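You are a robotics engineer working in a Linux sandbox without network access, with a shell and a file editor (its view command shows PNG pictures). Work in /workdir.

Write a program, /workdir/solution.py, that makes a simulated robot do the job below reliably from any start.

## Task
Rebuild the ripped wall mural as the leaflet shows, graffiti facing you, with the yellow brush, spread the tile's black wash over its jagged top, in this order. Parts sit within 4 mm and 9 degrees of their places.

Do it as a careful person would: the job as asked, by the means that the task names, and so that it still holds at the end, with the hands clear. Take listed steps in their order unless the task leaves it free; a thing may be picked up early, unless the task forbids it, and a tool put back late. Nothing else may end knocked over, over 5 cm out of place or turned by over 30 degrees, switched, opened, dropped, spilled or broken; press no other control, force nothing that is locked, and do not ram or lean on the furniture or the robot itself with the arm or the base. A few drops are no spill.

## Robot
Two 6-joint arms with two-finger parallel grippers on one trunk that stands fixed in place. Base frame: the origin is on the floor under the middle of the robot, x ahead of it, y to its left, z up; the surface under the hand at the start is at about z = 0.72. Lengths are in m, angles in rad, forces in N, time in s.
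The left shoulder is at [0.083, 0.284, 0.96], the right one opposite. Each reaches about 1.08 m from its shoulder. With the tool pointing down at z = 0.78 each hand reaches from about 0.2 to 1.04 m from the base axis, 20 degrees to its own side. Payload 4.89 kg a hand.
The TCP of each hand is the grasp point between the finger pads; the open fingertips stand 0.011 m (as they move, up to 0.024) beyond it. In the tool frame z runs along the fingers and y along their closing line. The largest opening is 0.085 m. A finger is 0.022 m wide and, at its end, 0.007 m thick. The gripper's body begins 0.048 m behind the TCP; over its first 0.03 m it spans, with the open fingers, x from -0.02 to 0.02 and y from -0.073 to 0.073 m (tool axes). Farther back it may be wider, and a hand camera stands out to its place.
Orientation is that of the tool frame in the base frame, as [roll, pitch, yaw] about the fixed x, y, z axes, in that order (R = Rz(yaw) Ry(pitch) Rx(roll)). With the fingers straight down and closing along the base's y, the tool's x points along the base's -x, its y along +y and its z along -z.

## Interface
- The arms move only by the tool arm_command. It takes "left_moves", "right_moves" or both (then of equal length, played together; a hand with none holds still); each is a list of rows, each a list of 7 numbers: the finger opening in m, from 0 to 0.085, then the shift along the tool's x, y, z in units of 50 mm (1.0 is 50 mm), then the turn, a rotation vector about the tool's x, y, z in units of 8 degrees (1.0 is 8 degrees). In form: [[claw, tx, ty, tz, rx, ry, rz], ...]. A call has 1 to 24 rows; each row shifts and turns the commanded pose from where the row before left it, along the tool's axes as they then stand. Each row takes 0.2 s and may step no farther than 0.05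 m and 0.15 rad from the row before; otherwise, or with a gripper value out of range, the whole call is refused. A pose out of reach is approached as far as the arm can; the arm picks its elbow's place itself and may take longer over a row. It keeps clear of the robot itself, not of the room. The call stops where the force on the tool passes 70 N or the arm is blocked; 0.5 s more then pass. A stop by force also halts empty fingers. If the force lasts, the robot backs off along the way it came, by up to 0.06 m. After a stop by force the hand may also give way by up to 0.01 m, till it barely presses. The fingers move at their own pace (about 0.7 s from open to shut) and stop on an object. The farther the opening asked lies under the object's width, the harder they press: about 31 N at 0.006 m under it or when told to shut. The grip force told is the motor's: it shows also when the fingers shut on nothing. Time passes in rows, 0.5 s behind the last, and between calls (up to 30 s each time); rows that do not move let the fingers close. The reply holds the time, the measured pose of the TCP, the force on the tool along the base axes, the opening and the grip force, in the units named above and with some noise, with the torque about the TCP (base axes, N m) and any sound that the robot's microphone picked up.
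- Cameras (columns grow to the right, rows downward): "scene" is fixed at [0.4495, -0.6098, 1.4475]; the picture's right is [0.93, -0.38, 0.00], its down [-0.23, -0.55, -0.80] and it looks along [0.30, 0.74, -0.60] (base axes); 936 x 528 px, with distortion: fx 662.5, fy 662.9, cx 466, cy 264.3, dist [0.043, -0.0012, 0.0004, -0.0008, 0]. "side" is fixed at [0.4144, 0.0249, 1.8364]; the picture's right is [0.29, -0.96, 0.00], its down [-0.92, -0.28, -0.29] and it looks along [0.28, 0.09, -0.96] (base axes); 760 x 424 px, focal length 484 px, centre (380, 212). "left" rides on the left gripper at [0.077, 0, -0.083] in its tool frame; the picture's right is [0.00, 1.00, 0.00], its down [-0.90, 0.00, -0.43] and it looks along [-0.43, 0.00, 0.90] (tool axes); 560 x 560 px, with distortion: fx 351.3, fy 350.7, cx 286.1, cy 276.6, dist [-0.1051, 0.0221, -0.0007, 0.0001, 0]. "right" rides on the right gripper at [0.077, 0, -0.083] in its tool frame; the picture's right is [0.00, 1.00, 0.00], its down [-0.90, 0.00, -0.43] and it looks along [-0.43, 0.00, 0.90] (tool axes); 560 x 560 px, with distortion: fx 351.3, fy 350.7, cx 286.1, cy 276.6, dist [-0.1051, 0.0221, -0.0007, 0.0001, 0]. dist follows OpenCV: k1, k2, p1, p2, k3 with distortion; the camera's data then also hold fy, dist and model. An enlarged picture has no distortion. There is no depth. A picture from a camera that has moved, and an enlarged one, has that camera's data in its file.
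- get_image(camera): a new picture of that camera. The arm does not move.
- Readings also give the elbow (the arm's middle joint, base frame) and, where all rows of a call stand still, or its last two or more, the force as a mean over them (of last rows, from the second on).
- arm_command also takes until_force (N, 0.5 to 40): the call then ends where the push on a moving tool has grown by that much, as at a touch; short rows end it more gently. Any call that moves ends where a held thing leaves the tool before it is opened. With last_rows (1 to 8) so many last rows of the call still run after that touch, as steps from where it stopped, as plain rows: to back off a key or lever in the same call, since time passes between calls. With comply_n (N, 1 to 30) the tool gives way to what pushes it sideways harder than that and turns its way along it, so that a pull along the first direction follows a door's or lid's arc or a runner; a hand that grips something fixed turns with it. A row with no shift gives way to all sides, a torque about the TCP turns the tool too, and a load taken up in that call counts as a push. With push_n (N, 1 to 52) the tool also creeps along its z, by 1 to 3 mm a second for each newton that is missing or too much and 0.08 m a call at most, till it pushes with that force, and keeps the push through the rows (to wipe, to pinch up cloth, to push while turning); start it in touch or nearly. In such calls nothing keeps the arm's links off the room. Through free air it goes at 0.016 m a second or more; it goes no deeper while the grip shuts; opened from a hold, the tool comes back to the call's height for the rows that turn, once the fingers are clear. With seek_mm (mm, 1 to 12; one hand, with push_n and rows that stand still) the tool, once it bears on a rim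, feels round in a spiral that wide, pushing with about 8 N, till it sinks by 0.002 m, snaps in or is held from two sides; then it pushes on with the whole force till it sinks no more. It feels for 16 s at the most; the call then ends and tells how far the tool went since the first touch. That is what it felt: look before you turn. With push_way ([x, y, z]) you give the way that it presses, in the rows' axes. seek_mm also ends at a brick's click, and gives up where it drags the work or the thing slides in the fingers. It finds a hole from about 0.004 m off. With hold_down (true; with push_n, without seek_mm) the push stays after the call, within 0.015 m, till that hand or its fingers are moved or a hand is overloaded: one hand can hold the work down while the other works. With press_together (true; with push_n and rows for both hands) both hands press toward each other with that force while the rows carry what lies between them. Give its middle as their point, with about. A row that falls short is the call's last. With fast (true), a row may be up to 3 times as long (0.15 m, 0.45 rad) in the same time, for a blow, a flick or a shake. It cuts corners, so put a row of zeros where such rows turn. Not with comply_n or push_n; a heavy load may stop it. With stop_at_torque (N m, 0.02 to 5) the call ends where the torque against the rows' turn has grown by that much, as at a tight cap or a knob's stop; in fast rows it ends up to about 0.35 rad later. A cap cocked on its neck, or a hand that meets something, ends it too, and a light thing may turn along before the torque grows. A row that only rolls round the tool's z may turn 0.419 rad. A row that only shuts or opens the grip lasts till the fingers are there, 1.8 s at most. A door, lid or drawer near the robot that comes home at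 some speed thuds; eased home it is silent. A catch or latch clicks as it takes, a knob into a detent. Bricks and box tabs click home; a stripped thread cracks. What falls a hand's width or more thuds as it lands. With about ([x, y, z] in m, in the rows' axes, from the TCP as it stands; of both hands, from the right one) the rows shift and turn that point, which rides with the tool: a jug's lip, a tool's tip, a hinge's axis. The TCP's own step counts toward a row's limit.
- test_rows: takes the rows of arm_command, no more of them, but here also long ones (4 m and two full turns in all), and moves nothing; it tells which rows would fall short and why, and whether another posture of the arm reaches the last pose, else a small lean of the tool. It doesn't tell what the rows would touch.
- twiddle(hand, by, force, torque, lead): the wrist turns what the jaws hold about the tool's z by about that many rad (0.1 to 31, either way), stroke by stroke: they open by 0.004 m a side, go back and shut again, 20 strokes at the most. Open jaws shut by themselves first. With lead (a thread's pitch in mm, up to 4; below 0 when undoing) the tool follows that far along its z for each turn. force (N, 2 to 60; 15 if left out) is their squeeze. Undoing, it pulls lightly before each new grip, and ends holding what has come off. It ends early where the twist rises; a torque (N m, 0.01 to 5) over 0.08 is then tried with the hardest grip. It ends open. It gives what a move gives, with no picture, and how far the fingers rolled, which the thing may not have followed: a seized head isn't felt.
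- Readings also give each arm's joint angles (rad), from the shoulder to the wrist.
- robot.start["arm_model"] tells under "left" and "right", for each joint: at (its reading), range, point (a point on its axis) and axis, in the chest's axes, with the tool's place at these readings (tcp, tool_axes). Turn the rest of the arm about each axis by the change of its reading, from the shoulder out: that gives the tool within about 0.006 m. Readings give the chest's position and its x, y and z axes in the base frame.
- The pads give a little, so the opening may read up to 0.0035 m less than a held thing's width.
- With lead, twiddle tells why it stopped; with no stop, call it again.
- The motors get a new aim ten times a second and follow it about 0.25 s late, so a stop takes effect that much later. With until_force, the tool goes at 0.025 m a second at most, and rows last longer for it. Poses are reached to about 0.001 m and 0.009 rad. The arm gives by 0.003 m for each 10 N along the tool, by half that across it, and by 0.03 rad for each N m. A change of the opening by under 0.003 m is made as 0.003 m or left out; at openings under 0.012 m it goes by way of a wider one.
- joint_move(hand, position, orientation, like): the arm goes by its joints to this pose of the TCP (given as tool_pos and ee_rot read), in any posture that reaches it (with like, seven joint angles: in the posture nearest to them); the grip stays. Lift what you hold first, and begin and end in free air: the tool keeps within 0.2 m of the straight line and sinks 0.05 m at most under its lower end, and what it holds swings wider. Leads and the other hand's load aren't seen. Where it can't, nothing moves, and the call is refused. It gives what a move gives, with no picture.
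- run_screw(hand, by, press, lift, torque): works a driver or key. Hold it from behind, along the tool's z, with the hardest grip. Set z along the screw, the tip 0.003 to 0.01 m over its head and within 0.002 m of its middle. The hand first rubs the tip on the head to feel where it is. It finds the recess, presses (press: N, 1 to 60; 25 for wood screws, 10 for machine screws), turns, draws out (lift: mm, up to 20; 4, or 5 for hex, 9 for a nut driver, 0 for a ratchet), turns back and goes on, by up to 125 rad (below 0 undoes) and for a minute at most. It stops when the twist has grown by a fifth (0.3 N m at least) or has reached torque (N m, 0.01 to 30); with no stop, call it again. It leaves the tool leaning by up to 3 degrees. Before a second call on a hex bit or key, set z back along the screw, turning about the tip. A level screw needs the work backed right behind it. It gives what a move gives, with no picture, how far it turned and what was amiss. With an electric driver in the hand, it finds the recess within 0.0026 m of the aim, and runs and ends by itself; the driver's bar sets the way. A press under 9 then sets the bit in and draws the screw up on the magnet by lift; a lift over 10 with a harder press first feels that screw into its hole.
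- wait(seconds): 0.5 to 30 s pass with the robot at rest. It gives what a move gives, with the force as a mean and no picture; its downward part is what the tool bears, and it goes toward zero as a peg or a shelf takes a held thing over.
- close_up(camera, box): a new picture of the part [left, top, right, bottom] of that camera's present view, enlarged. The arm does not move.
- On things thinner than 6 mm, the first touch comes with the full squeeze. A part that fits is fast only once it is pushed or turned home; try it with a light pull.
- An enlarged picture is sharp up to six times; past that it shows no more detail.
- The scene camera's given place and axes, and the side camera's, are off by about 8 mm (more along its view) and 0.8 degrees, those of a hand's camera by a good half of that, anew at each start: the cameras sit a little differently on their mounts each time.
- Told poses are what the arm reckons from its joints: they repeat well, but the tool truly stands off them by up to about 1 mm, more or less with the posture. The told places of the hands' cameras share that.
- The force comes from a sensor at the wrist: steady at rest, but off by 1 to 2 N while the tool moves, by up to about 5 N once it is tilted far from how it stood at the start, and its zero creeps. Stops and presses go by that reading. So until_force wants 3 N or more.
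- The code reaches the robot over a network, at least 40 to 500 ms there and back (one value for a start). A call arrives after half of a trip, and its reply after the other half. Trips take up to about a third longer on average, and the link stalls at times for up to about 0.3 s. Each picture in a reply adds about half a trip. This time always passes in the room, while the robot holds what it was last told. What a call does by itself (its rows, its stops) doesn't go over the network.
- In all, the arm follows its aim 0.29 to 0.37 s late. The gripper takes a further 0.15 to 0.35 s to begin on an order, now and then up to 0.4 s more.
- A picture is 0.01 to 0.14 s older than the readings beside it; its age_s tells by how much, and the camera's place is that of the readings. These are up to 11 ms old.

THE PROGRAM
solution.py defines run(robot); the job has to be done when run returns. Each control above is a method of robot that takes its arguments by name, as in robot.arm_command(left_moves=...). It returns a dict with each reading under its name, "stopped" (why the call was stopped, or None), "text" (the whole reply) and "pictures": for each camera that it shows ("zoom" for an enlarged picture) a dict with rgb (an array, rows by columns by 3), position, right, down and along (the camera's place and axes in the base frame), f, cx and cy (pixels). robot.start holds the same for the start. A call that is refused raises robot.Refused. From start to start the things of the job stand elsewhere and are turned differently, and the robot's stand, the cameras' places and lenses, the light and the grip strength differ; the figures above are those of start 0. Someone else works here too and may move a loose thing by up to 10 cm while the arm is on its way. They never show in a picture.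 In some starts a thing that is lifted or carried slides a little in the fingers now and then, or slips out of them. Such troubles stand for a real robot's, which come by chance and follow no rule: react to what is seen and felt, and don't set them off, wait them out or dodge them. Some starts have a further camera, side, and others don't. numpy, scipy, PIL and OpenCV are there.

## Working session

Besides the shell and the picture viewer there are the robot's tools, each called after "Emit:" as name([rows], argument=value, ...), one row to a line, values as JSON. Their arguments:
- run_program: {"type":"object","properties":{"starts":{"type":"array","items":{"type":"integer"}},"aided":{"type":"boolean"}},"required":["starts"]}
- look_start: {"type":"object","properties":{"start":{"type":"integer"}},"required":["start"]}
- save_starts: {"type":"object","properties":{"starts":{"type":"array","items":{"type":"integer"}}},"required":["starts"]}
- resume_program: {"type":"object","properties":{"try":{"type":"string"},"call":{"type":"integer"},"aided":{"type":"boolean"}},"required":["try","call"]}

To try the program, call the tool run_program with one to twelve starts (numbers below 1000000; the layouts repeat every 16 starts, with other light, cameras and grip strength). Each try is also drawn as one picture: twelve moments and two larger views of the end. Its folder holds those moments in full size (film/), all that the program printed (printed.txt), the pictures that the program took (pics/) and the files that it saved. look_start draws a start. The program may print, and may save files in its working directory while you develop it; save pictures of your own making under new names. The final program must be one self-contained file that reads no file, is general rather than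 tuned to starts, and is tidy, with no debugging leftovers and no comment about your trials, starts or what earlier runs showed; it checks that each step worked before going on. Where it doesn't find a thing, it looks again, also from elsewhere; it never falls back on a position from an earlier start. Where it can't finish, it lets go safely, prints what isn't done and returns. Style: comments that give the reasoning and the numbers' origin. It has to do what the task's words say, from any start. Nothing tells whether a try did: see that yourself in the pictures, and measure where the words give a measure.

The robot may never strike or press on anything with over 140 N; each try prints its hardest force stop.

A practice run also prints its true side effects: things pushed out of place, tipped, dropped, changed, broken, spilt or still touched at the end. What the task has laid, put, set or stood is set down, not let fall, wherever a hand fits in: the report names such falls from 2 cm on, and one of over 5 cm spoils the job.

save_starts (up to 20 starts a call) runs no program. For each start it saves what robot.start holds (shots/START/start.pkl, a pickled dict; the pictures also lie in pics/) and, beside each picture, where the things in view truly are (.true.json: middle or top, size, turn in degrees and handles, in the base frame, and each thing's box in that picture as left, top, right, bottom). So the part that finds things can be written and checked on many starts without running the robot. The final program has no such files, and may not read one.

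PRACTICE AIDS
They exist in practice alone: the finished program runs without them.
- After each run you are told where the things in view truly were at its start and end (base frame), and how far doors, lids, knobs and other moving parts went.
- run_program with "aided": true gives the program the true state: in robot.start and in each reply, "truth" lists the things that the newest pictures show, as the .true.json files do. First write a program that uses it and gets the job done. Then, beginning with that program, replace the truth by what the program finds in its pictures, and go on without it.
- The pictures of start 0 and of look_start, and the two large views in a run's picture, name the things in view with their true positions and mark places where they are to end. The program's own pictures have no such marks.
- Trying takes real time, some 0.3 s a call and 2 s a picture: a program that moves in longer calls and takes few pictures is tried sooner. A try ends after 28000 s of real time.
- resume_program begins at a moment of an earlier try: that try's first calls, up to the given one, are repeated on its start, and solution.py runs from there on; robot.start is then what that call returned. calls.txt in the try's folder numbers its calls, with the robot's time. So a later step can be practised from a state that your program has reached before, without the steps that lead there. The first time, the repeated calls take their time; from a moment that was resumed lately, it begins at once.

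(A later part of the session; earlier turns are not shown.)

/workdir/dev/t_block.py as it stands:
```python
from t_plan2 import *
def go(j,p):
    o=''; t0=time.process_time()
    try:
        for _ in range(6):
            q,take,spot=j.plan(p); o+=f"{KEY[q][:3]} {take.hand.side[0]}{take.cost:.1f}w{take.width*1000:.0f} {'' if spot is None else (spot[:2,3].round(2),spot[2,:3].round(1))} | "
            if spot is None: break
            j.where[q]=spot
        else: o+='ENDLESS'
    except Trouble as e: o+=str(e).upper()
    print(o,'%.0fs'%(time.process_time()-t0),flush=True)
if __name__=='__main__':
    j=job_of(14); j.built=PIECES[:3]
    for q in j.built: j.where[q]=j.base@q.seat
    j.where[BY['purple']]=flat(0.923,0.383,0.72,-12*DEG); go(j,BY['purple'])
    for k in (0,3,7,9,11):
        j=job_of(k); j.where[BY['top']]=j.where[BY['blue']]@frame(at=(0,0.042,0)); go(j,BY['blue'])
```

```bash
cd /workdir && cat dev/p6_grasp.py dev/p7_bench.py
```

```text
# ---------------------------------------------------------------- grasps

Grasps = namedtuple('Grasps', 'tools costs width')  # tool poses in the thing's frame; a cost of 5 is poor
Take = namedtuple('Take', 'cost hand tool width opening lift')
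LIFT = 0.07  # clears the tallest piece (56 mm)
SAG = 12 * MM  # allowance for a thing that has slid in the fingers: half a pad


def pinch(turn, lean, point, width):
    """The tool pose that puts the pads' middle, 11 mm behind the fingertips, at the point."""
    return frame(turn, point) @ DOWN @ frame((0, lean, 0)) @ frame(at=(0, 0, 11 * MM - finger_reach(width)))


def corner_drop(lean):
    """How far the lowest corner of a leaning finger lies under the pad's middle."""
    return 11 * MM * (np.cos(lean) + abs(np.sin(lean)))


def upright_grasps(piece, by_ends=False):
    """From above, by the faces or by a short piece's ends. Deep, central and steep grasps cost least, as the
    piece slides least in them; but the rods rise past the lowest pieces into the palm unless the hand leans
    or holds them high."""
    xs = np.arange(-30, 31, 6) * MM if piece.long else (0,)
    width, found = piece.size[0] if by_ends else THICK, []
    for x, depth in product(xs, np.arange(-2, 15, 2) * MM):
        z = piece.level_at(x + np.linspace(-11, 11, 5) * MM).mean() - depth
        for side, lean in product(np.array([0, 180]) * DEG + by_ends * 90 * DEG, np.arange(-40, 41, 10) * DEG):
            if z - corner_drop(lean) > 3 * MM:  # a negative lean lowers the camera, which then sees less
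                cost = max(lean, -2 * lean) / (30 * DEG) + abs(x) / (25 * MM) + (14 * MM - depth) / (10 * MM)
                found.append((pinch((0, 0, side), lean, (x, 0, z), width), cost))
    return Grasps(*map(np.array, zip(*found)), width)


def turning_grasps(piece, pose):
    """From all round one level closing line, about which a fallen piece can be turned: through its faces if
    these stand upright, else across its outline (a long piece's length is more than the fingers open)."""
    middle, width, turn = piece.middle, THICK, np.eye(4)
    if abs(pose[2, 1]) > 0.7:
        axis = 2 if piece.long else 0
        turn = frame((np.pi / 2, 0, 0) if axis else (0, 0, np.pi / 2))
        points = piece.rim.points
        under_pads = points[np.abs(points[:, 2 - axis] - middle[2 - axis]) < 11 * MM, axis]
        width, middle = np.ptp(under_pads), middle.copy()
        middle[axis] = under_pads.min() + width / 2
    found = []
    for side, lean, back in product((0, np.pi), np.arange(0, 360, 10) * DEG, np.arange(0, 37, 4) * MM):
        tool = pinch((turn @ frame((0, 0, side)))[:3, :3], lean, middle, width) @ frame(at=(0, 0, -back))
        pads = apply(tool, (0, 0, finger_reach(width) - 11 * MM))
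        palm = finger_boxes(width)[0]
        free = box_gaps((tool @ palm.pose)[None, None], palm.half[None], [piece.box(np.eye(4))])[0]
        if free > 5 * MM and (np.abs(pads - piece.middle) < piece.size / 2 - 3 * MM).all():
            found.append((tool, back / (20 * MM)))
    return Grasps(*map(np.array, zip(*found)), width)


def turns_to_upright(piece, pose):
    """How many quarter turns in the fingers it takes to stand the piece up."""
    if abs(pose[2, 1]) > 0.7:
        return 2 if piece.long else 1
    return 0 if pose[2, 2] > 0.9 else 2 if pose[2, 2] < -0.7 else 1


HANDLE_WIDTH = 13.3 * MM
# For painting, the hand leans back along the brush on its rest, between the posts, so that the bristles lie
# before the camera and the brush can later stand upright with the hand clear of the wall.
BRUSH_LEAN = 42 * DEG
PAINTING_GRASPS = Grasps(np.array([pinch((0, 0, np.pi), BRUSH_LEAN, (x * MM, 0, MM), HANDLE_WIDTH) for x in (15, 8)]),
                         np.array([0.0, 1.0]), HANDLE_WIDTH)
# From the bare table only the fingers' ends get round it.
GATHERING_GRASPS = Grasps(*map(np.array, zip(*[
    (pinch((0, 0, side), lean, (x, 0, corner_drop(lean) - 5 * MM), HANDLE_WIDTH), abs(lean) / 0.3 + abs(x) / 0.02)
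    for side, lean, x in product((0, np.pi), np.arange(-20, 21, 10) * DEG, np.arange(-30, 16, 15) * MM)])),
    HANDLE_WIDTH)


def takes(hands, thing, pose, grasps, obstacles, further_costs=None):
    """Ways to take the thing from this pose, the cheapest first and one for each hand and attitude.
    The hand comes and leaves straight from above, or else along its fingers; in a tight place it opens less."""
    tools, box, best = pose @ grasps.tools, thing.box(pose), {}
    steep = tools[:, 2, 2] < -0.45
    along = tools[:, :3, 2] / np.minimum(tools[:, 2:3, 2], -0.45)
    for hand, slanted, narrow in product(hands, (False, True), (False, True)):
        lifts = LIFT * (along if slanted else np.tile(UP, (len(tools), 1)))
        opening = grasps.width + ROOM / (1 + narrow)
        costs = grasps.costs + 0.3 * slanted + 1.5 * narrow + (further_costs[hand] if further_costs else 0)
        usable = np.flatnonzero(steep & np.isfinite(costs) & hand.reaches(tools) & hand.reaches(moved(tools, lifts)))
        # The table's height is known well, so a quarter of the gap to other things will do there.
        gaps = 4 * hand.clearance(tools[usable], [TABLE_BOX], grasps.width)
        for part in (0, 0.3, 0.65, 1):
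            by = lifts[usable] * part
            gaps = np.minimum(gaps, hand.clearance(moved(tools[usable], by), obstacles, opening))
            if part and slanted:
                dragged = moved(np.tile(box.pose, (len(by), 1, 1)), by)
                gaps = np.minimum(gaps, box_gaps(dragged[:, None], box.half[None], obstacles))
        for i, gap in zip(usable[gaps > 2 * MM], gaps[gaps > 2 * MM]):
            cost = costs[i] + max(0, 10 * MM - gap) / (4 * MM)
            take = Take(cost, hand, grasps.tools[i], grasps.width, opening, lifts[i])
            if kind(take) not in best or cost < best[kind(take)].cost:
                best[kind(take)] = take
    return sorted(best.values(), key=lambda take: take.cost)


def kind(take):
    return take.hand.side, *(take.tool[:3, :3] * 100).round().astype(int).ravel()


def load_of(thing, held):
    """The room that a held thing needs, in the tool frame."""
    box = thing.box(held)
    return Box(box.pose, box.half + SAG)


def entry_heights(piece):
    """How high over its seat the piece is when each of its holes meets its rod's tip."""
    tips = np.interp(piece.holes + piece.seat[0, 3], RODS[:, 0], RODS[:, 2])
    return tips - piece.seat[2, 3] - piece.level_at(piece.holes, -1)


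def over_rods(piece):
    """A height over its seat at which the piece can be carried across its rods."""
    return entry_heights(piece).max() + SAG + 16 * MM


# ---------------------------------------------------------------- the bench

# Beside the shoulders and over everything on the table; there an arm is out of the other's way.
PARKED = {'left': moved(DOWN, (0.42, 0.42, 1.08)), 'right': moved(DOWN, (0.42, -0.5, 1.08))}
ALIKE = 0.5  # a piece's own graffiti correlates with the leaflet's by over 0.6, anything else by under 0.35


class Bench:
    """What is known of the table, and the looking that keeps it up to date."""

    def __init__(self, robot):
        self.hands = [Hand(robot, side) for side in ('left', 'right')]
        self.base = None  # the plate's pose
        self.home = None  # the pose of the brush on its rest
        self.where = {}  # poses of the things found
        self.built = []
        self.unsure = set()  # pieces known by their outline alone
        self.upset = set()  # pieces that may have fallen over
        self.front = 0.4  # the table's near edge
        self.clutter = [span_box(np.eye(4), (self.front, 2), (-2, 2), (TABLE, TABLE + 0.25))]  # till it is seen
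        self.surveys = 0

    def known(self, but=None):
        boxes = [thing.box(pose) for thing, pose in self.where.items() if thing is not but]
        if self.base is not None:
            boxes.append(Box(moved(self.base, -UP * PLATE_SIZE[2] / 2), PLATE_SIZE / 2))
            boxes += [span_box(self.base, (x - 2 * MM, x + 2 * MM), (-2 * MM, 2 * MM), (0, z)) for x, _, z in RODS]
        if self.home is not None:
            boxes += [span_box(self.home, *np.array(spans) * MM) for spans in REST]
        return boxes

    def obstacles(self, but=None):
        return self.known(but) + self.clutter

    def gap(self, thing, pose, obstacles):
        box = thing.box(pose)
        return box_gaps(box.pose[None, None], box.half[None], obstacles)[0]

    # -- getting about

    def park(self, hand):
        parked = PARKED[hand.side]
        if norm(hand.pose[:3, 3] - parked[:3, 3]) > 0.01 and not hand.travel(parked, self.obstacles()):
            raise Trouble(f'the {hand.side} hand has no clear way back')

    def go(self, hand, goal, but=None):
        """One arm works at a time."""
        self.park(next(other for other in self.hands if other is not hand))
        if not hand.travel(goal, self.obstacles(but)):
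            raise Trouble(f'the {hand.side} hand has no clear way')

    def view(self, eyes, target, size, hands=None, yaw=None):
        """A close-up of the target from the first of the eyes that a camera gets to, or None.
        The hand that is out already is asked first."""
        obstacles = self.obstacles()
        hands = hands or sorted(self.hands, key=lambda hand: -hand.pose[0, 3])
        for eye, hand in product(eyes, hands):
            spread = min(0.35 * size, 0.3 * norm(np.subtract(eye, target)))
            poses = hand.viewpoints(np.array(eye), target + spread * np.r_[np.eye(3)[:2], -np.eye(3)[:2]], obstacles)
            if yaw is not None:
                poses = sorted(poses, key=lambda pose: abs(wrap(heading(pose @ DOWN) - yaw)))
            for pose in poses[:3]:
                if hand.route(hand.aim, pose, obstacles, hand.opening) is not None:
                    self.go(hand, pose)
                    return hand.look(target, size)
        return None

    def view_face(self, piece, pose, slopes):
        """A close-up of the graffiti from 0.27 m, looking down by one of the slopes (degrees)."""
        out, side = -pose[:3, 1], np.cross(UP, pose[:3, 1])
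        if out[2] < -0.5:
            return None
        target = apply(pose, piece.middle) + out * THICK / 2
        eyes = [target + 0.27 * (out * np.cos(slope * DEG) + UP * np.sin(slope * DEG)) + side * shift
                for shift in (0, 0.1, -0.1) for slope in slopes]
        return self.view(eyes, target, piece.size[0] + 0.06)

    # -- the plate

    def find_plate(self):
        for hand, y in zip(self.hands * 2, (0.15, -0.15, 0.35, 0.05)):
            view = self.view([(0.62, y, 1.2)], np.array([0.82, y, TABLE]), 0.9, [hand])
            if view is None:
                continue
            area = (0.55, 1.05), (y - 0.32, y + 0.32)
            for score, spot in rectangles([view], area, PLATE_SIZE[:2], TABLE + PLATE_SIZE[2], 4 * MM)[:1]:
                if score > 0.6:  # the plate scores about 0.8, chance edges under 0.5
                    pose = settle([view], oblong(*PLATE_SIZE[:2]), spot)[0]
                    # The graffiti is to face the robot.
                    self.base = pose if pose[0, 1] > 0 else pose @ frame((0, 0, np.pi))
                    self.clutter = unseen_clutter(self.base, self.front)
                    if self.calibrate():
                        return
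        raise Trouble('the plate with the rods was not found')

    def calibrate(self):
        """Each camera looks at the plate's screws from far and near, turned different ways. That tells the
        errors of its mount apart from each other and from the plate's place."""
        views = []
        for hand, end in zip(self.hands, (-1, 1)):
            for eye, target, size, yaw in (((0, -0.13, 0.34), 0, 0.3, 0), ((0.04, -0.04, 0.36), 0, 0.3, -90),
                                           ((0.12, -0.06, 0.25), 0.103, 0.13, 90), ((0.16, -0.02, 0.22), 0.103, 0.13, -135),
                                           ((0.13, -0.1, 0.22), 0.103, 0.13, 0)):
                eyes = apply(self.base, np.multiply(eye, (end, 1, 1)) + np.outer((0, 0.04), (0, -1, 1)))
                views.append(self.view(eyes, apply(self.base, (end * target, 0, 0)), size, [hand], -end * yaw * DEG))
        for reach in (18 * MM, 3 * MM):
            sightings = [(view, *screw) for view in views if view for screw in screws_in(view, self.base, reach)]
            if min(sum(view.hand is hand for view, _, _ in sightings) for hand in self.hands) < 6:
                return False
            self.base, misfit = adjust(self.base, sightings, self.hands)
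        return misfit < 0.9 * MM  # three times what a screw is placed to

    # -- the loose things

    def survey(self):
        """Look the table over from ten places, each time from slightly different ones, and find every loose thing."""
        self.clutter = self.clutter + unseen_clutter(self.base, self.front)[:1]
        nudge = 0.04 * np.array([np.sin(2 * self.surveys), np.sin(4 * self.surveys), 0])
        self.surveys += 1
        views = []
        for i, left in enumerate((-0.42, -0.21, 0, 0.21, 0.42)):
            for ahead in (-0.11, 0.13)[::(-1) ** i]:
                target = self.base[:3, 3] + (ahead, left, 0) + nudge
                eye = self.base[:3, 3] + (0.75 * ahead - 0.11, min(0.85 * left, 0.3), 0.41) + nudge
                views.append(self.view(eye - np.outer((0, 0.06, 0.12), (1, 0, 0)), target, 0.44,
                                       self.hands[::1 if left > -0.1 else -1]))
        views = [view for view in views if view]
        area = self.base[0, 3] + np.array([-0.3, 0.34]), self.base[1, 3] + np.array([-0.55, 0.58])
        for thing in [thing for thing in self.where if thing not in self.built]:
            pose = find_again(views, thing, self.where.pop(thing))
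            if pose is not None and thing not in self.upset | self.unsure:
                self.where[thing] = pose
        if TILE not in self.where and (pose := tile_in(views, area)) is not None:
            self.where[TILE] = pose
        if BRUSH not in self.where and (pose := brush_in(views, area)) is not None:
            self.measure_brush(pose)
        self.identify(views, area)
        self.clutter, self.front = clutter(views, self.known(), self.base)

    def measure_brush(self, pose):
        """Two looks from either side agree only at its true height, which tells whether it lies on its rest."""
        target, side = pose[:3, 3], np.cross(UP, pose[:3, 0])
        pair = [self.view(target + y * side + UP * 0.3 + np.outer((0, 0.05, 0.1), (-1, 0, 0)), target, 0.24)
                for y in (-0.08, 0.08)]
        pose, fit = max((settle_brush([view for view in pair if view], flat(*pose[:2, 3], z, heading(pose)))
                         for z in ON_REST - np.array([0, 8, 16]) * MM), key=lambda f: f[1])
        if fit > 0.6:
            self.where[BRUSH] = pose
            # Whoever moves the brush may move its rest along.
            if pose[2, 3] > ON_REST - 4 * MM and (self.home is None or norm(pose[:3, 3] - self.home[:3, 3]) < 0.11):
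                self.home = pose

    def brush_at_home(self):
        return BRUSH in self.where and self.home is not None and norm((self.where[BRUSH] - self.home)[:3, 3]) < 7 * MM

    def identify(self, views, area):
        """Outlines tell where a piece might be; its graffiti tells which piece it is and which way it faces."""
        hunches = sorted(((fit, piece, pose) for piece in PIECES if piece not in self.where
                          for fit, pose in guesses(views, piece, piece.rests[:None if piece in self.upset else 1], area)),
                         key=lambda hunch: -hunch[0])
        likely = [piece.box(pose) for fit, piece, pose in hunches if fit > 0.6]
        self.clutter = clutter(views, self.known() + likely, self.base)[0] + unseen_clutter(self.base, self.front)[:1]

        def still_open(hunches):
            return ((fit, piece, pose) for fit, piece, pose in hunches
                    if piece not in self.where and self.gap(piece, pose, self.known()) > -4 * MM)

        self.unsure, closer, unseen = set(), [], []
        for _, piece, pose in still_open(hunches):
            if best_likeness(views, piece, pose) > ALIKE:
                self.where[piece] = pose
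        for fit, piece, pose in still_open(hunches):
            if fit > 0.55 and best_likeness(closer, piece, pose) <= ALIKE:
                view = self.view_face(piece, pose, (60, 70))  # steeply, over its neighbours
                closer += [view] if view else []
                unseen += [] if view else [(fit, piece, pose)]
            if best_likeness(closer, piece, pose) > ALIKE:
                self.where[piece] = pose
        self.upset -= set(self.where)
        # A face that no camera gets to see is looked at once the piece has been brought nearer.
        for fit, piece, pose in still_open(unseen + hunches):
            if fit > 0.65:
                self.where[piece] = pose
                self.unsure.add(piece)

    def height_on_rods(self, piece):
        """How far over its seat the piece's graffiti shows; None if it is not on its rods."""
        seat = self.base @ piece.seat
        view = self.view_face(piece, seat, (35, 45, 55))
        if view is None:
            raise Trouble('no camera gets to see the wall')
        match, height = max((likeness(view, piece, seat @ frame(at=(x, 0, z))) or 0, z)
                            for x in np.arange(-3, 3.1, 1.5) * MM for z in np.arange(-4, 40) * MM)
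        return height if match > ALIKE else None
```

```bash
cd /workdir && cat dev/p8_paint.py dev/p9_job.py
```

```text
# ---------------------------------------------------------------- the wash

class Painter:
    """Brushes the wash onto the jagged top, with the brush upright and the hand leaning towards the robot."""

    TOP = PIECES[-1]
    TIP = BRUSH.high * (1, 0, 0)
    LANES = np.array([0, -10, 10]) * MM  # the tuft is 16 mm wide, the wall 34 mm
    # From the high end to the low, as uphill strokes drag twice as hard. One row each: at 5 mm a second
    # the push keeps up with the bumps.
    STROKE = np.arange(-54, 57) * MM
    PUSH = 3.0  # newtons: the least that the wrist tells reliably

    def __init__(self, bench):
        self.bench = bench
        self.hand = self.held = None  # the brush's pose in that hand's tool frame
        self.dry = None
        self.strokes = 0
        self.done = False

    @property
    def seat(self):
        return self.bench.base @ self.TOP.seat

    @property
    def tip(self):
        return apply(self.hand.pose @ self.held, self.TIP)

    def plumb(self, point):
        """The brush's pose with its tip on the point. The pads close along the wall. So they bear the strokes'
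        drag flat on, and the brush could turn between them only across the wall, where little pulls."""
        return flat(*point, heading(self.bench.base) - np.pi / 2) @ frame((0, np.pi / 2, 0)) @ frame(at=-self.TIP)

    def bring_tip(self, point):
        self.bench.go(self.hand, self.plumb(point) @ inv(self.held))

    def touch(self, point):
        """Lower the tip onto a point. Returns whether something is there, and the upward force read in free air."""
        self.hand.slide(point + UP * SAG - self.tip, 5 * MM, until_force=6)
        zero = self.hand.force[2]
        touched = not self.hand.slide(-UP * 2 * SAG, MM, until_force=self.PUSH)
        if not self.hand.holds():
            raise Trouble('the brush slipped out')
        return touched, zero

    def brightness(self):
        """Of a grid of places on the top, against the wall's front, which cancels the camera's exposure."""
        self.bring_tip(apply(self.seat, (0, -0.035, self.TOP.high[2] + 0.07)))
        view = self.hand.look(apply(self.seat, self.TOP.middle), 0.17)
        xs, ys = np.arange(-54, 57, 3) * MM, np.arange(-14, 15, 2) * MM
        top = view.sample(apply(self.seat, grid(xs, ys, self.TOP.level_at(xs))))
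        return top[..., 0] - np.nanmedian(view.sample(apply(self.seat, self.TOP.cells)[None])[..., 0])

    def note_tip(self, tip):
        """Take it that the brush has slid and turned between the pads till its tip is here."""
        tip = apply(inv(self.hand.pose), tip) * (1, 0, 1)
        axis = tip - (0, 0, finger_reach(HANDLE_WIDTH) - 11 * MM)
        turn = frame(np.cross(self.held[:3, 0], axis / norm(axis)))[:3, :3] @ self.held[:3, :3]
        self.held[:] = frame(turn, tip - turn @ self.TIP)  # in place: it is also set down by this pose

    def dip(self):
        """Load the brush. It creeps in the fingers as it works; the camera's bearing of its tip and the
        height of the touch tell how far."""
        hand, tile = self.hand, self.bench.where[TILE]
        self.bring_tip(tile[:3, 3] + (-0.03, 0, 0.1))
        tile = find_again([hand.look(tile[:3, 3], 0.17)], TILE, tile, near=True)
        if tile is None:
            raise Trouble('the tile is not where it was seen')
        self.bench.where[TILE] = tile
        view = hand.look(self.tip, 0.08)
        end = bristles_end(view, hand.pose, self.tip)
        way = UP if end is None else end - view.eye
        if end is not None:
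            self.note_tip(end)
        if not self.touch(tile[:3, 3])[0]:
            raise Trouble('the brush did not touch the wash')
        self.note_tip(self.tip + way * (tile[2, 3] - self.tip[2]) / way[2])
        hand.rise(0.06)

    def stroke(self, y):
        """Draw the brush along a lane; give that up if its tip sinks under the top, and so has run off its edge."""
        hand, xs = self.hand, self.STROKE
        path = apply(self.seat, np.c_[xs, y + 0 * xs, self.TOP.level_at(xs)])
        self.bring_tip(path[0] + UP * 0.03)
        on_top, zero = self.touch(path[0])
        push = max(1.0, self.PUSH + zero)  # the push goes by the reading, which is not zero in free air
        for first in range(0, len(path) - 1, 22):
            if on_top:
                part = path[first:first + 23]
                hand.aim = frame(hand.aim[:3, :3], hand.pose[:3, 3])
                hand.play([moved(hand.aim, point - part[0]) for point in part[1:]],
                          push_n=float(push), push_way=(-hand.aim[2, :3]).tolist())
                on_top = not hand.reply['stopped'] and self.tip[2] > part[-1, 2] - 8 * MM
        if on_top:
            self.touch(path[-1] + (path[-1] - path[-2]))  # going downhill the tuft trails, and leaves the end bare
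        hand.rise(0.035)
        if not hand.holds():
            raise Trouble('the brush slipped out')
        return on_top

    def wash(self, hand, held):
        """Dip and brush, every lane twice and then on till the top shows dark all over."""
        self.hand, self.held, taken = hand, held, held.copy()
        if self.dry is None:
            self.dry = self.brightness()
        while not self.done:
            self.dip()
            # Beyond this the hand would come too near the table when the brush is laid back.
            if angle(inv(taken) @ held) > 10 * DEG or abs((inv(taken) @ held)[0, 3]) > 0.02:
                raise Trouble('the brush has shifted in the fingers')
            self.stroke(self.LANES[self.strokes % 3])
            self.strokes += 1
            if self.strokes % 3 == 0:
                # The wash halves the plaster's brightness, which is 0.7 as a logarithm; cracks hardly change.
                covered = np.mean(self.dry - self.brightness() > 0.3)
                self.done = self.strokes >= 6 and covered > (0.95 if self.strokes < 12 else 0.85)
                if self.strokes >= 12 and not self.done:
                    raise Trouble('the wash does not cover the top')


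# ---------------------------------------------------------------- the job

# Where to try a piece on its rods (mm along and across the wall): a hole leaves its rod about 1 mm all round.
SEARCH = np.array([(0, 0), (1.3, 0), (-1.3, 0), (0, 1.2), (0, -1.2), (1.3, 1.2), (-1.3, 1.2), (1.3, -1.2),
                   (-1.3, -1.2), (2.6, 0), (-2.6, 0), (2.6, 1.2), (-2.6, -1.2), (2.6, -1.2), (-2.6, 1.2),
                   (3.9, 0), (-3.9, 0), (0, 2.4), (0, -2.4)]) * MM


class Job(Bench):
    def __init__(self, robot):
        super().__init__(robot)
        self.failures = Counter()  # of each kind of grasp on the thing in hand, so that another is tried
        self.painter = Painter(self)

    # -- choosing a way

    def seat_costs(self, hand, piece, grasps):
        """For each grasp, how tight it is to slide the piece down and to let it go; inf if impossible."""
        tools, costs = self.base @ piece.seat @ grasps.tools, np.full(len(grasps.tools), np.inf)
        usable = hand.reaches(tools) & hand.reaches(moved(tools, UP * over_rods(piece)))
        gaps = np.min([hand.clearance(moved(tools[usable], UP * z), self.obstacles(piece), opening)
                       for z in (0, 0.015, 0.04) for opening in (THICK, THICK + ROOM)], 0)
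        costs[usable] = np.where(gaps > 1.9 * MM, np.maximum(0, 5 * MM - gaps) / (10 * MM), np.inf)
        return costs

    def takes(self, thing, pose, grasps, further_costs=None):
        found = takes(self.hands, thing, pose, grasps, self.obstacles(thing), further_costs)
        return sorted((take._replace(cost=take.cost + self.failures[kind(take)]) for take in found),
                      key=lambda take: take.cost)

    def can_carry(self, thing, take, goal):
        """Whether there is a clear way to the thing, and with it to the goal."""
        hand, over = take.hand, moved(self.where[thing] @ take.tool, take.lift)
        load = load_of(thing, inv(take.tool))
        return (hand.route(over, goal @ take.tool, self.obstacles(thing), take.width, load) is not None
                and hand.route(hand.aim, over, self.obstacles(), take.opening) is not None)

    def stopovers(self, piece, grasps, rests, spared=()):
        """Ways to set the piece down on a free spot before or beside the plate, in one of the rests and
        outside the spared boxes, as (take, pose), near spots first."""
        obstacles, pose = self.obstacles(piece), self.where[piece]
        spots = [self.base @ flat(x, y, -PLATE_SIZE[2], yaw * DEG) for x in np.arange(-0.32, 0.33, 0.04)
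                 for y in np.arange(-0.2, -0.03, 0.03) for yaw in (0, 30, -30, 90, -90, 180)]
        spots.sort(key=lambda spot: norm(spot[:3, 3] - pose[:3, 3]) + 0.05 * angle(inv(self.base) @ spot))
        rests = [moved(rest, -apply(rest, piece.middle) * (1, 1, 0)) for rest in rests]
        poses = np.array([spot @ rest for rest in rests for spot in spots])
        boxes = poses @ frame(at=piece.middle)
        poses = poses[(box_gaps(boxes[:, None], piece.size[None] / 2, [*obstacles, *spared]) > 0.022)
                      & (bounds(boxes, piece.size / 2)[0][:, 0] > self.front + 0.03)
                      & (norm(poses[:, :2, 3] - pose[:2, 3], axis=1) > 0.03)]
        for take in self.takes(piece, pose, grasps):
            hand, tools = take.hand, poses @ take.tool
            fits = (tools[:, 2, 2] < -0.45) & hand.reaches(tools) & hand.reaches(moved(tools, UP * LIFT))
            fits[fits] = hand.clearance(tools[fits], [TABLE_BOX], take.width) > MM
            fits[fits] = hand.clearance(tools[fits], obstacles, take.width + ROOM) > 0.01
            for spot in poses[fits][:24:3]:
                if self.can_carry(piece, take, moved(spot, UP * LIFT)):
                    yield take, spot

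    def shifts(self, piece, spared=()):
        """Stopovers that leave a standing piece upright and a fallen one nearer to that, or at least no farther."""
        pose = self.where[piece]
        turns = turns_to_upright(piece, pose)
        if turns:
            better = [rest for rest in piece.rests if turns_to_upright(piece, rest) < turns]
            same = [max(piece.rests, key=lambda rest: rest[2, :3] @ pose[2, :3])]
            choices = [(turning_grasps(piece, pose), rests) for rests in (better, same)]
        else:
            choices = [(upright_grasps(piece, by_ends), piece.rests[:1]) for by_ends in {False, not piece.long}]
        for grasps, rests in choices:
            yield from islice(self.stopovers(piece, grasps, rests, spared), 40)

    def next_move(self, piece):
        """(take, pose) or None; no pose means onto its rods. A stopover is made where it allows a much better grasp."""
        pose, grasps = self.where[piece], upright_grasps(piece)
        if turns_to_upright(piece, pose) or piece in self.unsure:
            return next(self.shifts(piece), None)
        seat_costs = {hand: self.seat_costs(hand, piece, grasps) for hand in self.hands}
        over = moved(self.base @ piece.seat, UP * over_rods(piece))
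        direct = next(((take, None) for take in self.takes(piece, pose, grasps, seat_costs)
                       if self.can_carry(piece, take, over)), None)
        if direct and direct[0].cost < 5:
            return direct
        return next(((take, spot) for take, spot in self.shifts(piece)
                     if any(then.cost < 4.5 for then in self.takes(piece, spot, grasps, seat_costs))), direct)

    def plan(self, piece):
        """What to move next for the sake of this piece, as (piece, take, pose): itself or one that is in the way."""
        if move := self.next_move(piece):
            return piece, *move

        def distance(other):
            return norm(self.where[other][:3, 3] - self.where[piece][:3, 3])

        def in_vain(other):
            pose = self.where.pop(other)
            move, self.where[other] = self.next_move(piece), pose
            return move is None

        # The open hand is 0.15 m wide, so a piece farther off than that can't be in its way.
        others = [other for other in PIECES if other in self.where and other not in (piece, *self.built)]
        for other in sorted(sorted((o for o in others if distance(o) < 0.15), key=distance), key=in_vain):
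            if move := next(self.shifts(other, [Box(self.where[piece], np.full(3, 0.075))]), None):
                return other, *move
        raise Trouble(f'no hand gets at the {piece.name}')

    # -- taking and setting down

    def close_in(self, thing, take):
        """Bring the open fingers round the thing; returns its pose as seen from just above."""
        hand, pose = take.hand, self.where[thing]
        hand.opening = take.opening
        self.go(hand, moved(pose @ take.tool, take.lift))

        def seen(pose):
            return find_again([hand.look(apply(pose, thing.middle), thing.size[0] + 0.04)], thing, pose, near=True)

        # It may be moved at any time, so look from above and again from below. If the hand's shadow
        # spoils the second look but the first holds once more, the thing is there.
        for last in (False, True):
            pose = seen(pose)
            if pose is None:
                break
            there = (hand.play(blend(hand.aim, moved(pose @ take.tool, take.lift * 0.75)))
                     and hand.slide_to(pose @ take.tool, 5 * MM, until_force=6))
            if there and (last or seen(pose) is not None):
                return pose
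            hand.slide_to(moved(pose @ take.tool, take.lift))
        raise Trouble(f'the {thing.name} is not where it was seen')

    @contextmanager
    def holding(self, thing, take):
        """Take the thing up; gives the pose it came from and its pose in the tool frame. If it is still in the
        hand when trouble ends the block, it is set back."""
        hand = take.hand
        self.failures[kind(take)] += 1
        pose = self.close_in(thing, take)
        # Closing centres the thing between the pads and lines it up with them; in their plane it stays put.
        held = inv(take.tool)
        held[[0, 2], 3] = (inv(hand.pose) @ pose)[[0, 2], 3]
        del self.where[thing]
        self.upset.add(thing)
        try:
            hand.load = load_of(thing, held)
            if thing is BRUSH:
                hand.grip(take.width - 7 * MM)  # the full grip, or the strokes would turn it in the fingers
            else:
                hand.close_on(take.width)
            if not (hand.holds() and hand.slide(take.lift) and hand.holds()):
                raise Trouble(f'the {thing.name} did not come up')
            yield pose, held
        except Trouble as trouble:
            hand.grip(hand.opening)
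            if not hand.holds():
                hand.load = None
                raise Trouble(f'the {thing.name} is not in the fingers any more') from trouble
            hand.rise(max(0, SAFE_HEIGHT - hand.pose[2, 3]))
            self.set_down(hand, pose @ inv(held), take.lift)
            raise
        self.upset.discard(thing)
        self.failures.clear()

    def set_down(self, hand, tool, lift=UP * LIFT):
        self.go(hand, moved(tool, lift))
        slow = lift / LIFT * (SAG + 3 * MM)
        if hand.slide(slow - lift, 5 * MM, until_force=6):
            hand.slide(-1.6 * slow, 1.5 * MM, until_force=4)
        if not hand.holds():
            raise Trouble('the fingers are empty')
        hand.release()
        hand.slide_to(moved(tool, lift))

    def retreat(self):
        """Let go of whatever is still held, on what lies under it, and lift the hands clear."""
        for hand in self.hands:
            if hand.load is not None and hand.holds():
                hand.slide(UP * (TABLE - hand.pose[2, 3]), 3 * MM, until_force=4)
                hand.release()
            hand.load = None
            if hand.pose[2, 3] < SAFE_HEIGHT:
                hand.rise(SAFE_HEIGHT - hand.pose[2, 3])

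    # -- building

    def mount(self, hand, piece, held):
        """Thread the held piece onto its rods by touch, slide it home and let go."""
        seat, entries = self.base @ piece.seat, entry_heights(piece)
        self.go(hand, moved(seat, UP * over_rods(piece)) @ inv(held))
        free = hand.force

        def way_to(x, y, z):
            return apply(seat, (x, y, z)) - (hand.pose @ held)[:3, 3]

        def go_to_height(z, step, **options):
            done = hand.slide(UP * way_to(0, 0, z)[2], step, **options)
            if not hand.holds():
                raise Trouble(f'the {piece.name} slipped out')
            return done

        for x, y in SEARCH:
            hand.slide(way_to(x, y, entries.max() + SAG + 2 * MM), 3 * MM)
            if go_to_height(entries.min() - 7 * MM, 1.5 * MM, until_force=6):
                break
            go_to_height(entries.max() + SAG + 2 * MM, 0.01)
        else:
            raise Trouble(f'the {piece.name} does not go onto its rods')
        for _ in range(5):
            if go_to_height(min(SAG + 3 * MM, entries.min() - 7 * MM), 5 * MM, until_force=10):
                break
            hand.slide((hand.force - free) * (1, 1, 0) * 0.15 * MM)  # the arm gives 0.15 mm a newton sideways
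        else:
            raise Trouble(f'the {piece.name} binds on its rods')
        go_to_height(-5 * MM, MM, until_force=5)
        hand.release()
        hand.rise(way_to(0, 0, over_rods(piece))[2])

    def press(self, piece, height):
        """Push down a piece that has stayed high, with the fingertips on its top, astride the rods."""
        seat, obstacles = self.base @ piece.seat, self.obstacles(piece)
        for hand, lean, side in product(self.hands, np.array([0, 20, 40]) * DEG, (0, np.pi)):
            tool = seat @ pinch((0, 0, side), lean, (0, 0, piece.level_at(0) + corner_drop(lean)), 0.014)
            ends = np.array([tool, moved(tool, UP * (height + 0.03))])
            if hand.reaches(ends).all() and hand.clearance(ends, obstacles, 0.014).min() > 3 * MM:
                hand.opening = 0.014
                self.go(hand, moved(ends[1], UP * 0.04))
                hand.slide(-UP * (height + 0.075), 2 * MM, until_force=15)
                hand.rise(height + 0.07)
                return

    def check_seat(self, piece):
        """Whether the piece sits on its rods, after pressing it home if need be. The picture tells its height
        to about 1.5 mm."""
        height = self.height_on_rods(piece)
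        for _ in range(2):
            if height is not None and height > 3 * MM:
                self.where[piece] = moved(self.base @ piece.seat, UP * height)
                self.press(piece, height)
                height = self.height_on_rods(piece)
        if height is None or height > 4 * MM:
            self.where.pop(piece, None)
            return False
        self.where[piece] = self.base @ piece.seat
        self.built.append(piece)
        return True

    def build(self, piece):
        """One move towards having the piece on its rods."""
        if piece not in self.where:
            if self.check_seat(piece):  # it may have dropped onto them
                return
            self.upset.add(piece)
            raise Trouble(f'the {piece.name} was not found')
        piece, take, spot = self.plan(piece)
        with self.holding(piece, take) as (_, held):
            if spot is None:
                self.mount(take.hand, piece, held)
            else:
                self.set_down(take.hand, spot @ inv(held))
        self.where[piece] = self.base @ piece.seat if spot is None else spot
        if spot is None:
            if not self.check_seat(piece):
                raise Trouble(f'the {piece.name} does not show on its rods')
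            return
        view = self.view_face(piece, spot, (60, 70))
        pose = find_again([view], piece, spot) if view else None
        if pose is None or best_likeness([view], piece, pose) <= ALIKE:
            self.upset.add(piece)
            raise Trouble(f'the {piece.name} does not show where it was set down')
        self.where[piece] = pose
        self.unsure.discard(piece)

    # -- painting

    def carry_brush_home(self):
        for take in self.takes(BRUSH, self.where[BRUSH], GATHERING_GRASPS):
            if take.hand.reaches((self.home @ take.tool)[None])[0] and self.can_carry(BRUSH, take, moved(self.home, UP * LIFT)):
                with self.holding(BRUSH, take) as (_, held):
                    self.set_down(take.hand, self.home @ inv(held))
                return
        raise Trouble('no hand gets at the brush')

    def paint(self):
        """One move towards having the top washed and the brush back on its rest."""
        if BRUSH not in self.where or self.home is None or TILE not in self.where and not self.painter.done:
            raise Trouble('the brush on its rest or the tile was not found')
        if not self.brush_at_home():
            self.carry_brush_home()
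        else:
            over = self.painter.plumb(apply(self.where[TILE], UP * 0.1))
            for take in self.takes(BRUSH, self.where[BRUSH], PAINTING_GRASPS):
                if self.can_carry(BRUSH, take, over):
                    break
            else:
                raise Trouble('no hand gets at the brush')
            with self.holding(BRUSH, take) as (pose, held):
                self.painter.wash(take.hand, held)
                self.set_down(take.hand, pose @ inv(held), take.lift)
        self.measure_brush(self.home)
        if not self.brush_at_home():
            raise Trouble('the brush does not show on its rest')

    # -- the whole

    def persist(self, step, done):
        """Repeat a step till it is done. After trouble things may have moved, so the table is looked over anew."""
        stale = not self.surveys
        for attempt in range(10):
            try:
                if stale:
                    self.survey()
                step()
                stale = False
            except Trouble as trouble:
                print(f'{trouble}; looking again')
                self.retreat()
                stale = True
            if done():
                return
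        raise Trouble('ten attempts were not enough')

    def work(self):
        self.find_plate()
        for piece in PIECES:
            self.persist(lambda: self.build(piece), lambda: piece in self.built)
        self.persist(self.paint, lambda: self.painter.done and self.brush_at_home())


def run(robot):
    job = Job(robot)
    try:
        job.work()
        print('The mural is rebuilt and its top is washed.')
    except Trouble as trouble:
        left = [f'mounting the {piece.name}' for piece in PIECES if piece not in job.built]
        print(f'Gave up: {trouble}. Not done:', ', '.join(left + ['the wash'] * (not job.painter.done)) or 'putting the brush back')
        job.retreat()
    for hand in job.hands:
        with suppress(Trouble):
            job.park(hand)
```

```bash
cd /workdir && cat dev/spy.py; cat dev/t_bad.py; cat dev/t_mc.py; cat dev/t_mc2.py
```

```text
# ======== development spy
import json, time, traceback
TN={'blue piece':'blue wall piece','green piece':'green wall piece','red piece':'red wall piece','purple piece':'purple wall piece','yellow piece':'yellow wall piece','small piece':'small wall piece','jagged top':'jagged wall top','tile':'wash tile','brush':'yellow brush'}
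TOFF={'blue piece':1.4,'green piece':-2,'red piece':-.4,'purple piece':0,'yellow piece':-.5,'small piece':-1,'jagged top':1.4}
class Spy:
    def __init__(s,r): s.r=r; s.start=r.start; s.Refused=r.Refused; s.n=0; s.truth={}; s.log=[]; s.calls=[]; s.stack=[]; s.take(r.start); s.t=0
    def take(s,rep):
        for t in rep.get('truth') or []: s.truth[t['name']]=t
    def __getattr__(s,k):
        def f(**kw):
            rep=getattr(s.r,k)(**kw); s.n+=1; s.take(rep); s.t=rep.get('t',s.t)
            s.calls.append(dict(n=s.n,k=k,tag=' '.join(s.stack),kw=kw,rep={a:(np.array(b).tolist() if not isinstance(b,(str,type(None),dict)) else b) for a,b in rep.items() if a not in ('pictures','truth','arm_model')}))
            if k=='close_up':
                h=[h for h in JOB.hands if h.side==kw['camera']][0]
                s.log.append(dict(n=s.n,tag=' '.join(s.stack[-3:]),hand=kw['camera'],truth=rep.get('truth'),tool=h.pose.tolist(),width=h.width,mount=h.mount_error.tolist(),base=None if JOB.base is None else JOB.base.tolist()))
            if rep.get('stopped') and 'as was asked' not in rep['stopped']: print('   STOP',s.n,s.stack,rep['stopped'][:110])
            if 'heard' in rep.get('text',''): print('   ',s.n,s.stack,[l for l in rep['text'].split('\n') if 'heard' in l])
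            return rep
        return f
def terr(thing,pose):
    t=SPY.truth.get(TN[thing.name])
    if t is None or pose is None: return None
    if t['tilt']>10: return 'tilt %d d %s'%(t['tilt'],((t['centre']-apply(pose,thing.middle))*1000).round())
    T=flat(*t['centre'],t['yaw']*DEG+(np.pi if thing.name=='jagged top' else 0))
    if thing.name in TOFF: T=T@frame(at=(-TOFF[thing.name]*MM,0,-t['size'][2]/2))
    d=inv(T)@pose
    return '[%.1f %.1f %.1f|%.1f]'%(*d[:3,3]*1000,heading(d)/DEG)
def watch(cls,name,after=None):
    f=getattr(cls,name)
    def g(self,*a,**k):
        SPY.stack.append(name+''.join(':'+x.name.split()[0] for x in a[:1] if isinstance(x,Thing))); n0=SPY.n; c0=time.process_time()
        try: r=f(self,*a,**k)
        finally: SPY.stack.pop()
        if after: after(self,a,r,SPY.n-n0,time.process_time()-c0)
        return r
    setattr(cls,name,g)
def P(*a): print('%d|%.0fs'%(SPY.n,SPY.t),*a)
watch(Bench,'find_plate'); watch(Bench,'view_face'); watch(Bench,'identify'); watch(Job,'build'); watch(Job,'paint'); watch(Job,'press',lambda s,a,r,n,c:P('PRESS',a[0].name,a[1]))
watch(Job,'set_down'); watch(Painter,'stroke',lambda s,a,r,n,c:r or P('STROKE FAILED',a[0])); watch(Job,'retreat')
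watch(Bench,'calibrate',lambda s,a,r,n,c:P('cal',r,s.base[:2,3].round(4),round(heading(s.base)/DEG,2),[(h.mount_error[:3,3]*1000).round(1).tolist() for h in s.hands],n,'cpu %.0f'%c))
watch(Bench,'survey',lambda s,a,r,n,c:P('survey',n,'cpu %.0f'%c,len(s.clutter),' '.join(t.name.split()[0]+('?' if t in s.unsure else '')+str(terr(t,s.where.get(t))) for t in PIECES+[TILE,BRUSH] if t not in s.built)))
watch(Bench,'measure_brush',lambda s,a,r,n,c:P('brush',terr(BRUSH,s.where.get(BRUSH))) if 'paint' in SPY.stack else None)
LINE=[]
watch(Job,'plan',lambda s,a,r,n,c:(LINE.clear(),LINE.append('%s %s c%.1f lean%.0f%s'%(r[0].name.split()[0],r[1].hand.side[0],r[1].cost,np.arcsin(np.clip((s.where[r[0]]@r[1].tool)[2,0],-1,1))/DEG,'' if r[2] is None else ' FERRY %s w%.0f'%(r[2][:2,3].round(2),r[1].width*1000))),P(*LINE) if r[2] is not None else None))
watch(Job,'close_in',lambda s,a,r,n,c:LINE.append('hover %s n%d'%(terr(a[0],r),n)))
watch(Job,'mount',lambda s,a,r,n,c:LINE.append('mount n%d'%n))
watch(Bench,'height_on_rods',lambda s,a,r,n,c:(P(*LINE,'| h',None if r is None else round(r*1000),terr(a[0],s.base@a[0].seat)),LINE.clear()))
watch(Painter,'dip',lambda s,a,r,n,c:print('tip',(apply(s.held,s.TIP)*1000).round(1)[::2],end=' '))
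watch(Painter,'brightness',lambda s,a,r,n,c:P('cover',None if s.dry is None else np.mean(s.dry-r>0.3).round(3)))
_init=Job.__init__
def init(self,robot):
    global JOB; JOB=self; _init(self,robot)
Job.__init__=init
_run=run
def run(robot):
    global SPY; SPY=Spy(robot)
    try: _run(SPY); P('end')
    finally: json.dump(SPY.log,open('log.json','w')); json.dump(SPY.calls,open('calls.json','w'),default=str)
from t_block import *
import env
cases=[(0,'green',0.989,-0.199,161),(4,'small',0.918,-0.04,108),(13,'green',0.996,0.418,106),(13,'yellow',0.979,0.38,85),(15,'blue',1.051,0.33,-142),(14,'yellow',1.037,0.51,-83),(14,'yellow',1.084,0.508,-69)]
def grasps(piece,leans,tilts):
    xs = np.arange(-36, 37, 6) * MM if piece.long else (0,); found=[]
    for x, depth in product(xs, np.arange(-2, 15, 2) * MM):
        z = piece.level_at(x + np.linspace(-11, 11, 5) * MM).mean() - depth
        for side, lean,tilt in product(np.array([0, 180]) * DEG, leans* DEG,tilts*DEG):
            if z - corner_drop(lean) > 3 * MM:
                cost = max(lean, -2 * lean) / (30 * DEG) + abs(x) / (25 * MM) + (14 * MM - depth) / (10 * MM)+abs(tilt)*10
                found.append((pinch((frame((tilt,0,0))@frame((0, 0, side)))[:3,:3], lean, (x, 0, z), THICK), cost))
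    return Grasps(*map(np.array, zip(*found)), THICK)
for k,name,x,y,yaw in cases:
    j=job_of(k); p=BY[name]; i=PIECES.index(p); j.built=PIECES[:i]
    for q in PIECES:
        if q in j.built: j.where[q]=j.base@q.seat
        elif norm(j.where[q][:2,3]-(x,y))<0.07: j.where.pop(q)
    j.where[p]=pose=flat(x,y,TABLE,yaw*DEG); out=[]
    for leans,tilts in ((np.arange(-40,41,10),np.array([0])),(np.arange(-40,61,10),np.array([0])),(np.arange(-40,61,10),np.array([-8,8]))):
        g=grasps(p,leans,tilts); T=j.takes(p,pose,g)
        out.append((len(takes(j.hands,p,pose,g,j.known(p))),len(T),round(float(T[0].cost),1) if T else None,next(j.stopovers(p,g,p.rests[:1]),None) is not None))
    print(k,name,out)
    print('    leaflet feet',sorted({(round(float(b.pose[1,3]),2),round(float(corners(b)[0,0]),3)) for b in j.clutter if abs(b.pose[0,2])>0.3 and abs(b.pose[1,3]-y)<0.1})[::2])
from t_plan2 import *
seed=int(sys.argv[1]); rng=np.random.default_rng(seed); bad=0; n=0; others=0
for k in map(int,sys.argv[2:]):
    j=job_of(k); W0=dict(j.where)
    for i,p in enumerate(PIECES):
        for rep in range(3):
            j.where=dict(W0); j.built=PIECES[:i]
            for q in j.built: j.where[q]=j.base@q.seat
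            for _ in range(100):
                d=rng.uniform(0.05,0.1) if rep else rng.uniform(0.005,0.03); a=rng.uniform(0,7)
                pose=moved(W0[p]@frame((0,0,rng.uniform(-12,12)*DEG)),(d*np.cos(a),d*np.sin(a),0))
                if j.gap(p,pose,j.obstacles(p))>(0.012 if rep else 0.002) and pose[0,3]>j.front+0.04: break
            j.where[p]=pose; o=''; n+=1; t0=time.process_time()
            try:
                for _ in range(5):
                    q,take,spot=j.plan(p); o+=f"{KEY[q][:3]}{take.hand.side[0]}{take.cost:.1f}w{take.width*1000:.0f} "
                    others+=q is not p
                    if spot is None: break
                    j.where[q]=spot
                else: raise Trouble('endless')
                if len(o)>30: print('  ',k,KEY[p],o,'%.0fs'%(time.process_time()-t0))
            except Trouble as e:
                bad+=1; print('BAD',k,KEY[p],rep,pose[:2,3].round(3),round(heading(pose)/DEG),'base',j.base[:2,3].round(2),o,e,'gap known %.0f clutter %.0f'%(j.gap(p,pose,j.known(p))*1000,j.gap(p,pose,j.clutter)*1000),'%.0fs'%(time.process_time()-t0),flush=True)
print(bad,'of',n,'others',others)
from t_plan2 import *
seed=int(sys.argv[1]); rng=np.random.default_rng(seed); bad=0; n=0; others=0
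for k in map(int,sys.argv[2:]):
    j=job_of(k); W0=dict(j.where)
    far=[q for q in PIECES if norm(W0[q][:2,3]-(0.083,0.284*np.sign(W0[q][1,3])))>0.8]
    for q0 in far:
        for rep in range(8):
            i=rng.integers(7); p=PIECES[i]
            j.where=dict(W0); j.built=PIECES[:i]; j.where.pop(q0)
            for q in j.built: j.where[q]=j.base@q.seat
            for _ in range(100):
                pose=flat(*(W0[q0][:2,3]+rng.uniform(-.025,.025,2)),TABLE,rng.uniform(0,2*np.pi))
                if j.gap(p,pose,j.obstacles(p))>0.02: break
            else: continue
            j.where[p]=pose; o=''; n+=1; t0=time.process_time()
            try:
                for _ in range(5):
                    q,take,spot=j.plan(p); o+=f"{KEY[q][:3]}{take.hand.side[0]}{take.cost:.1f}w{take.width*1000:.0f} "
                    others+=q is not p
                    if spot is None: break
                    j.where[q]=spot
                else: raise Trouble('endless')
            except Trouble as e:
                bad+=1; print('BAD',k,KEY[p],pose[:2,3].round(3),round(heading(pose)/DEG),'base',j.base[:2,3].round(2),o,e,'gap known %.0f clutter %.0f'%(j.gap(p,pose,j.known(p))*1000,j.gap(p,pose,j.clutter)*1000),'free takes',len(takes(j.hands,p,pose,upright_grasps(p),[])),flush=True)
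print(bad,'of',n,'others',others)
```

```bash
cd /workdir && cat dev/t_plan2.py dev/t_block.py | head -60; time python3 dev/t_bad.py
```

```text
from env import *
class R: Refused=KeyError
NAME={v:k for k,v in TN.items()}
def job_of(k):
    r=R(); r.start=pickle.load(open(f'shots/{k}/start.pkl','rb')); j=Job(r)
    E=entries(k); hs,j.base=hands_of(k)
    V=[view(e,hs) for e in E if e['tag']=='survey']; T={}
    for v in V:
        for t in v.e['truth']: T[t['name']]=t
    e=dict(truth=list(T.values()))
    for p in PIECES: j.where[p]=tpose(e,KEY[p])
    j.where[TILE]=flat(*T['wash tile']['centre'][:2],0.728,T['wash tile']['yaw']*DEG)
    j.home=j.where[BRUSH]=flat(*T['yellow brush']['centre'],T['yellow brush']['yaw']*DEG)
    j.clutter,j.front=clutter(V,j.known(),j.base)
    for h in j.hands: h.aim=h.pose=PARKED[h.side]
    return j
if __name__=='__main__':
  for k in map(int,sys.argv[1:]):
    j=job_of(k); out=[]; t0=time.time()
    for p in PIECES:
        try:
            o=''
            for _ in range(3):
                q,take,spot=j.plan(p); o+=f"{take.hand.side[0]}{take.cost:.1f}/{np.arcsin(take.tool[2,0])/DEG:.0f}"
                if spot is None: break
                j.where[q]=spot; o+='>'
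        except Trouble as e: o+=str(e).upper()
        out.append(KEY[p][:3]+':'+o); j.built.append(p); j.where[p]=j.base@p.seat
    over=j.painter.plumb(apply(j.where[TILE],UP*0.1))
    out.append([(t.hand.side[0],round(float(t.cost),1),j.can_carry(BRUSH,t,over)) for t in j.takes(BRUSH,j.home,PAINTING_GRASPS)])
    print(k,*out,round(time.time()-t0,1))
from t_plan2 import *
def go(j,p):
    o=''; t0=time.process_time()
    try:
        for _ in range(6):
            q,take,spot=j.plan(p); o+=f"{KEY[q][:3]} {take.hand.side[0]}{take.cost:.1f}w{take.width*1000:.0f} {'' if spot is None else (spot[:2,3].round(2),spot[2,:3].round(1))} | "
            if spot is None: break
            j.where[q]=spot
        else: o+='ENDLESS'
    except Trouble as e: o+=str(e).upper()
    print(o,'%.0fs'%(time.process_time()-t0),flush=True)
if __name__=='__main__':
    j=job_of(14); j.built=PIECES[:3]
    for q in j.built: j.where[q]=j.base@q.seat
    j.where[BY['purple']]=flat(0.923,0.383,0.72,-12*DEG); go(j,BY['purple'])
    for k in (0,3,7,9,11):
        j=job_of(k); j.where[BY['top']]=j.where[BY['blue']]@frame(at=(0,0.042,0)); go(j,BY['blue'])
0 green [(8, 0, None, False), (10, 1, 6.6, True), (22, 9, 7.0, True)]
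    leaflet feet [(-0.15, 1.155), (-0.13, 0.915), (-0.12, 0.915), (-0.11, 0.915)]
4 small [(0, 0, None, False), (0, 0, None, False), (9, 9, 3.7, True)]
    leaflet feet [(-0.14, 1.115), (-0.12, 0.975), (-0.1, 0.975), (-0.08, 0.965), (-0.06, 0.965), (-0.04, 0.965), (-0.02, 0.965), (0.0, 0.965), (0.02, 0.965), (0.04, 0.955)]
13 green [(8, 0, None, False), (10, 0, None, False), (14, 8, 1.4, True)]
    leaflet feet []
13 yellow [(0, 0, None, False), (0, 0, None, False), (20, 12, 1.4, True)]
    leaflet feet [(0.28, 0.925)]
15 blue [(6, 0, None, False), (6, 0, None, False), (13, 9, 2.6, True)]
    leaflet feet [(0.23, 0.985), (0.25, 1.065), (0.27, 1.135), (0.29, 1.125), (0.31, 1.145), (0.33, 1.165)]
14 yellow [(0, 0, None, False), (0, 0, None, False), (0, 0, None, False)]
    leaflet feet [(0.41, 1.015), (0.43, 1.015)]
14 yellow [(0, 0, None, False), (0, 0, None, False), (0, 0, None, False)]
    leaflet feet [(0.41, 1.015), (0.43, 1.015)]
real	0m28.704s
user	0m28.404s
sys	0m0.480s
```

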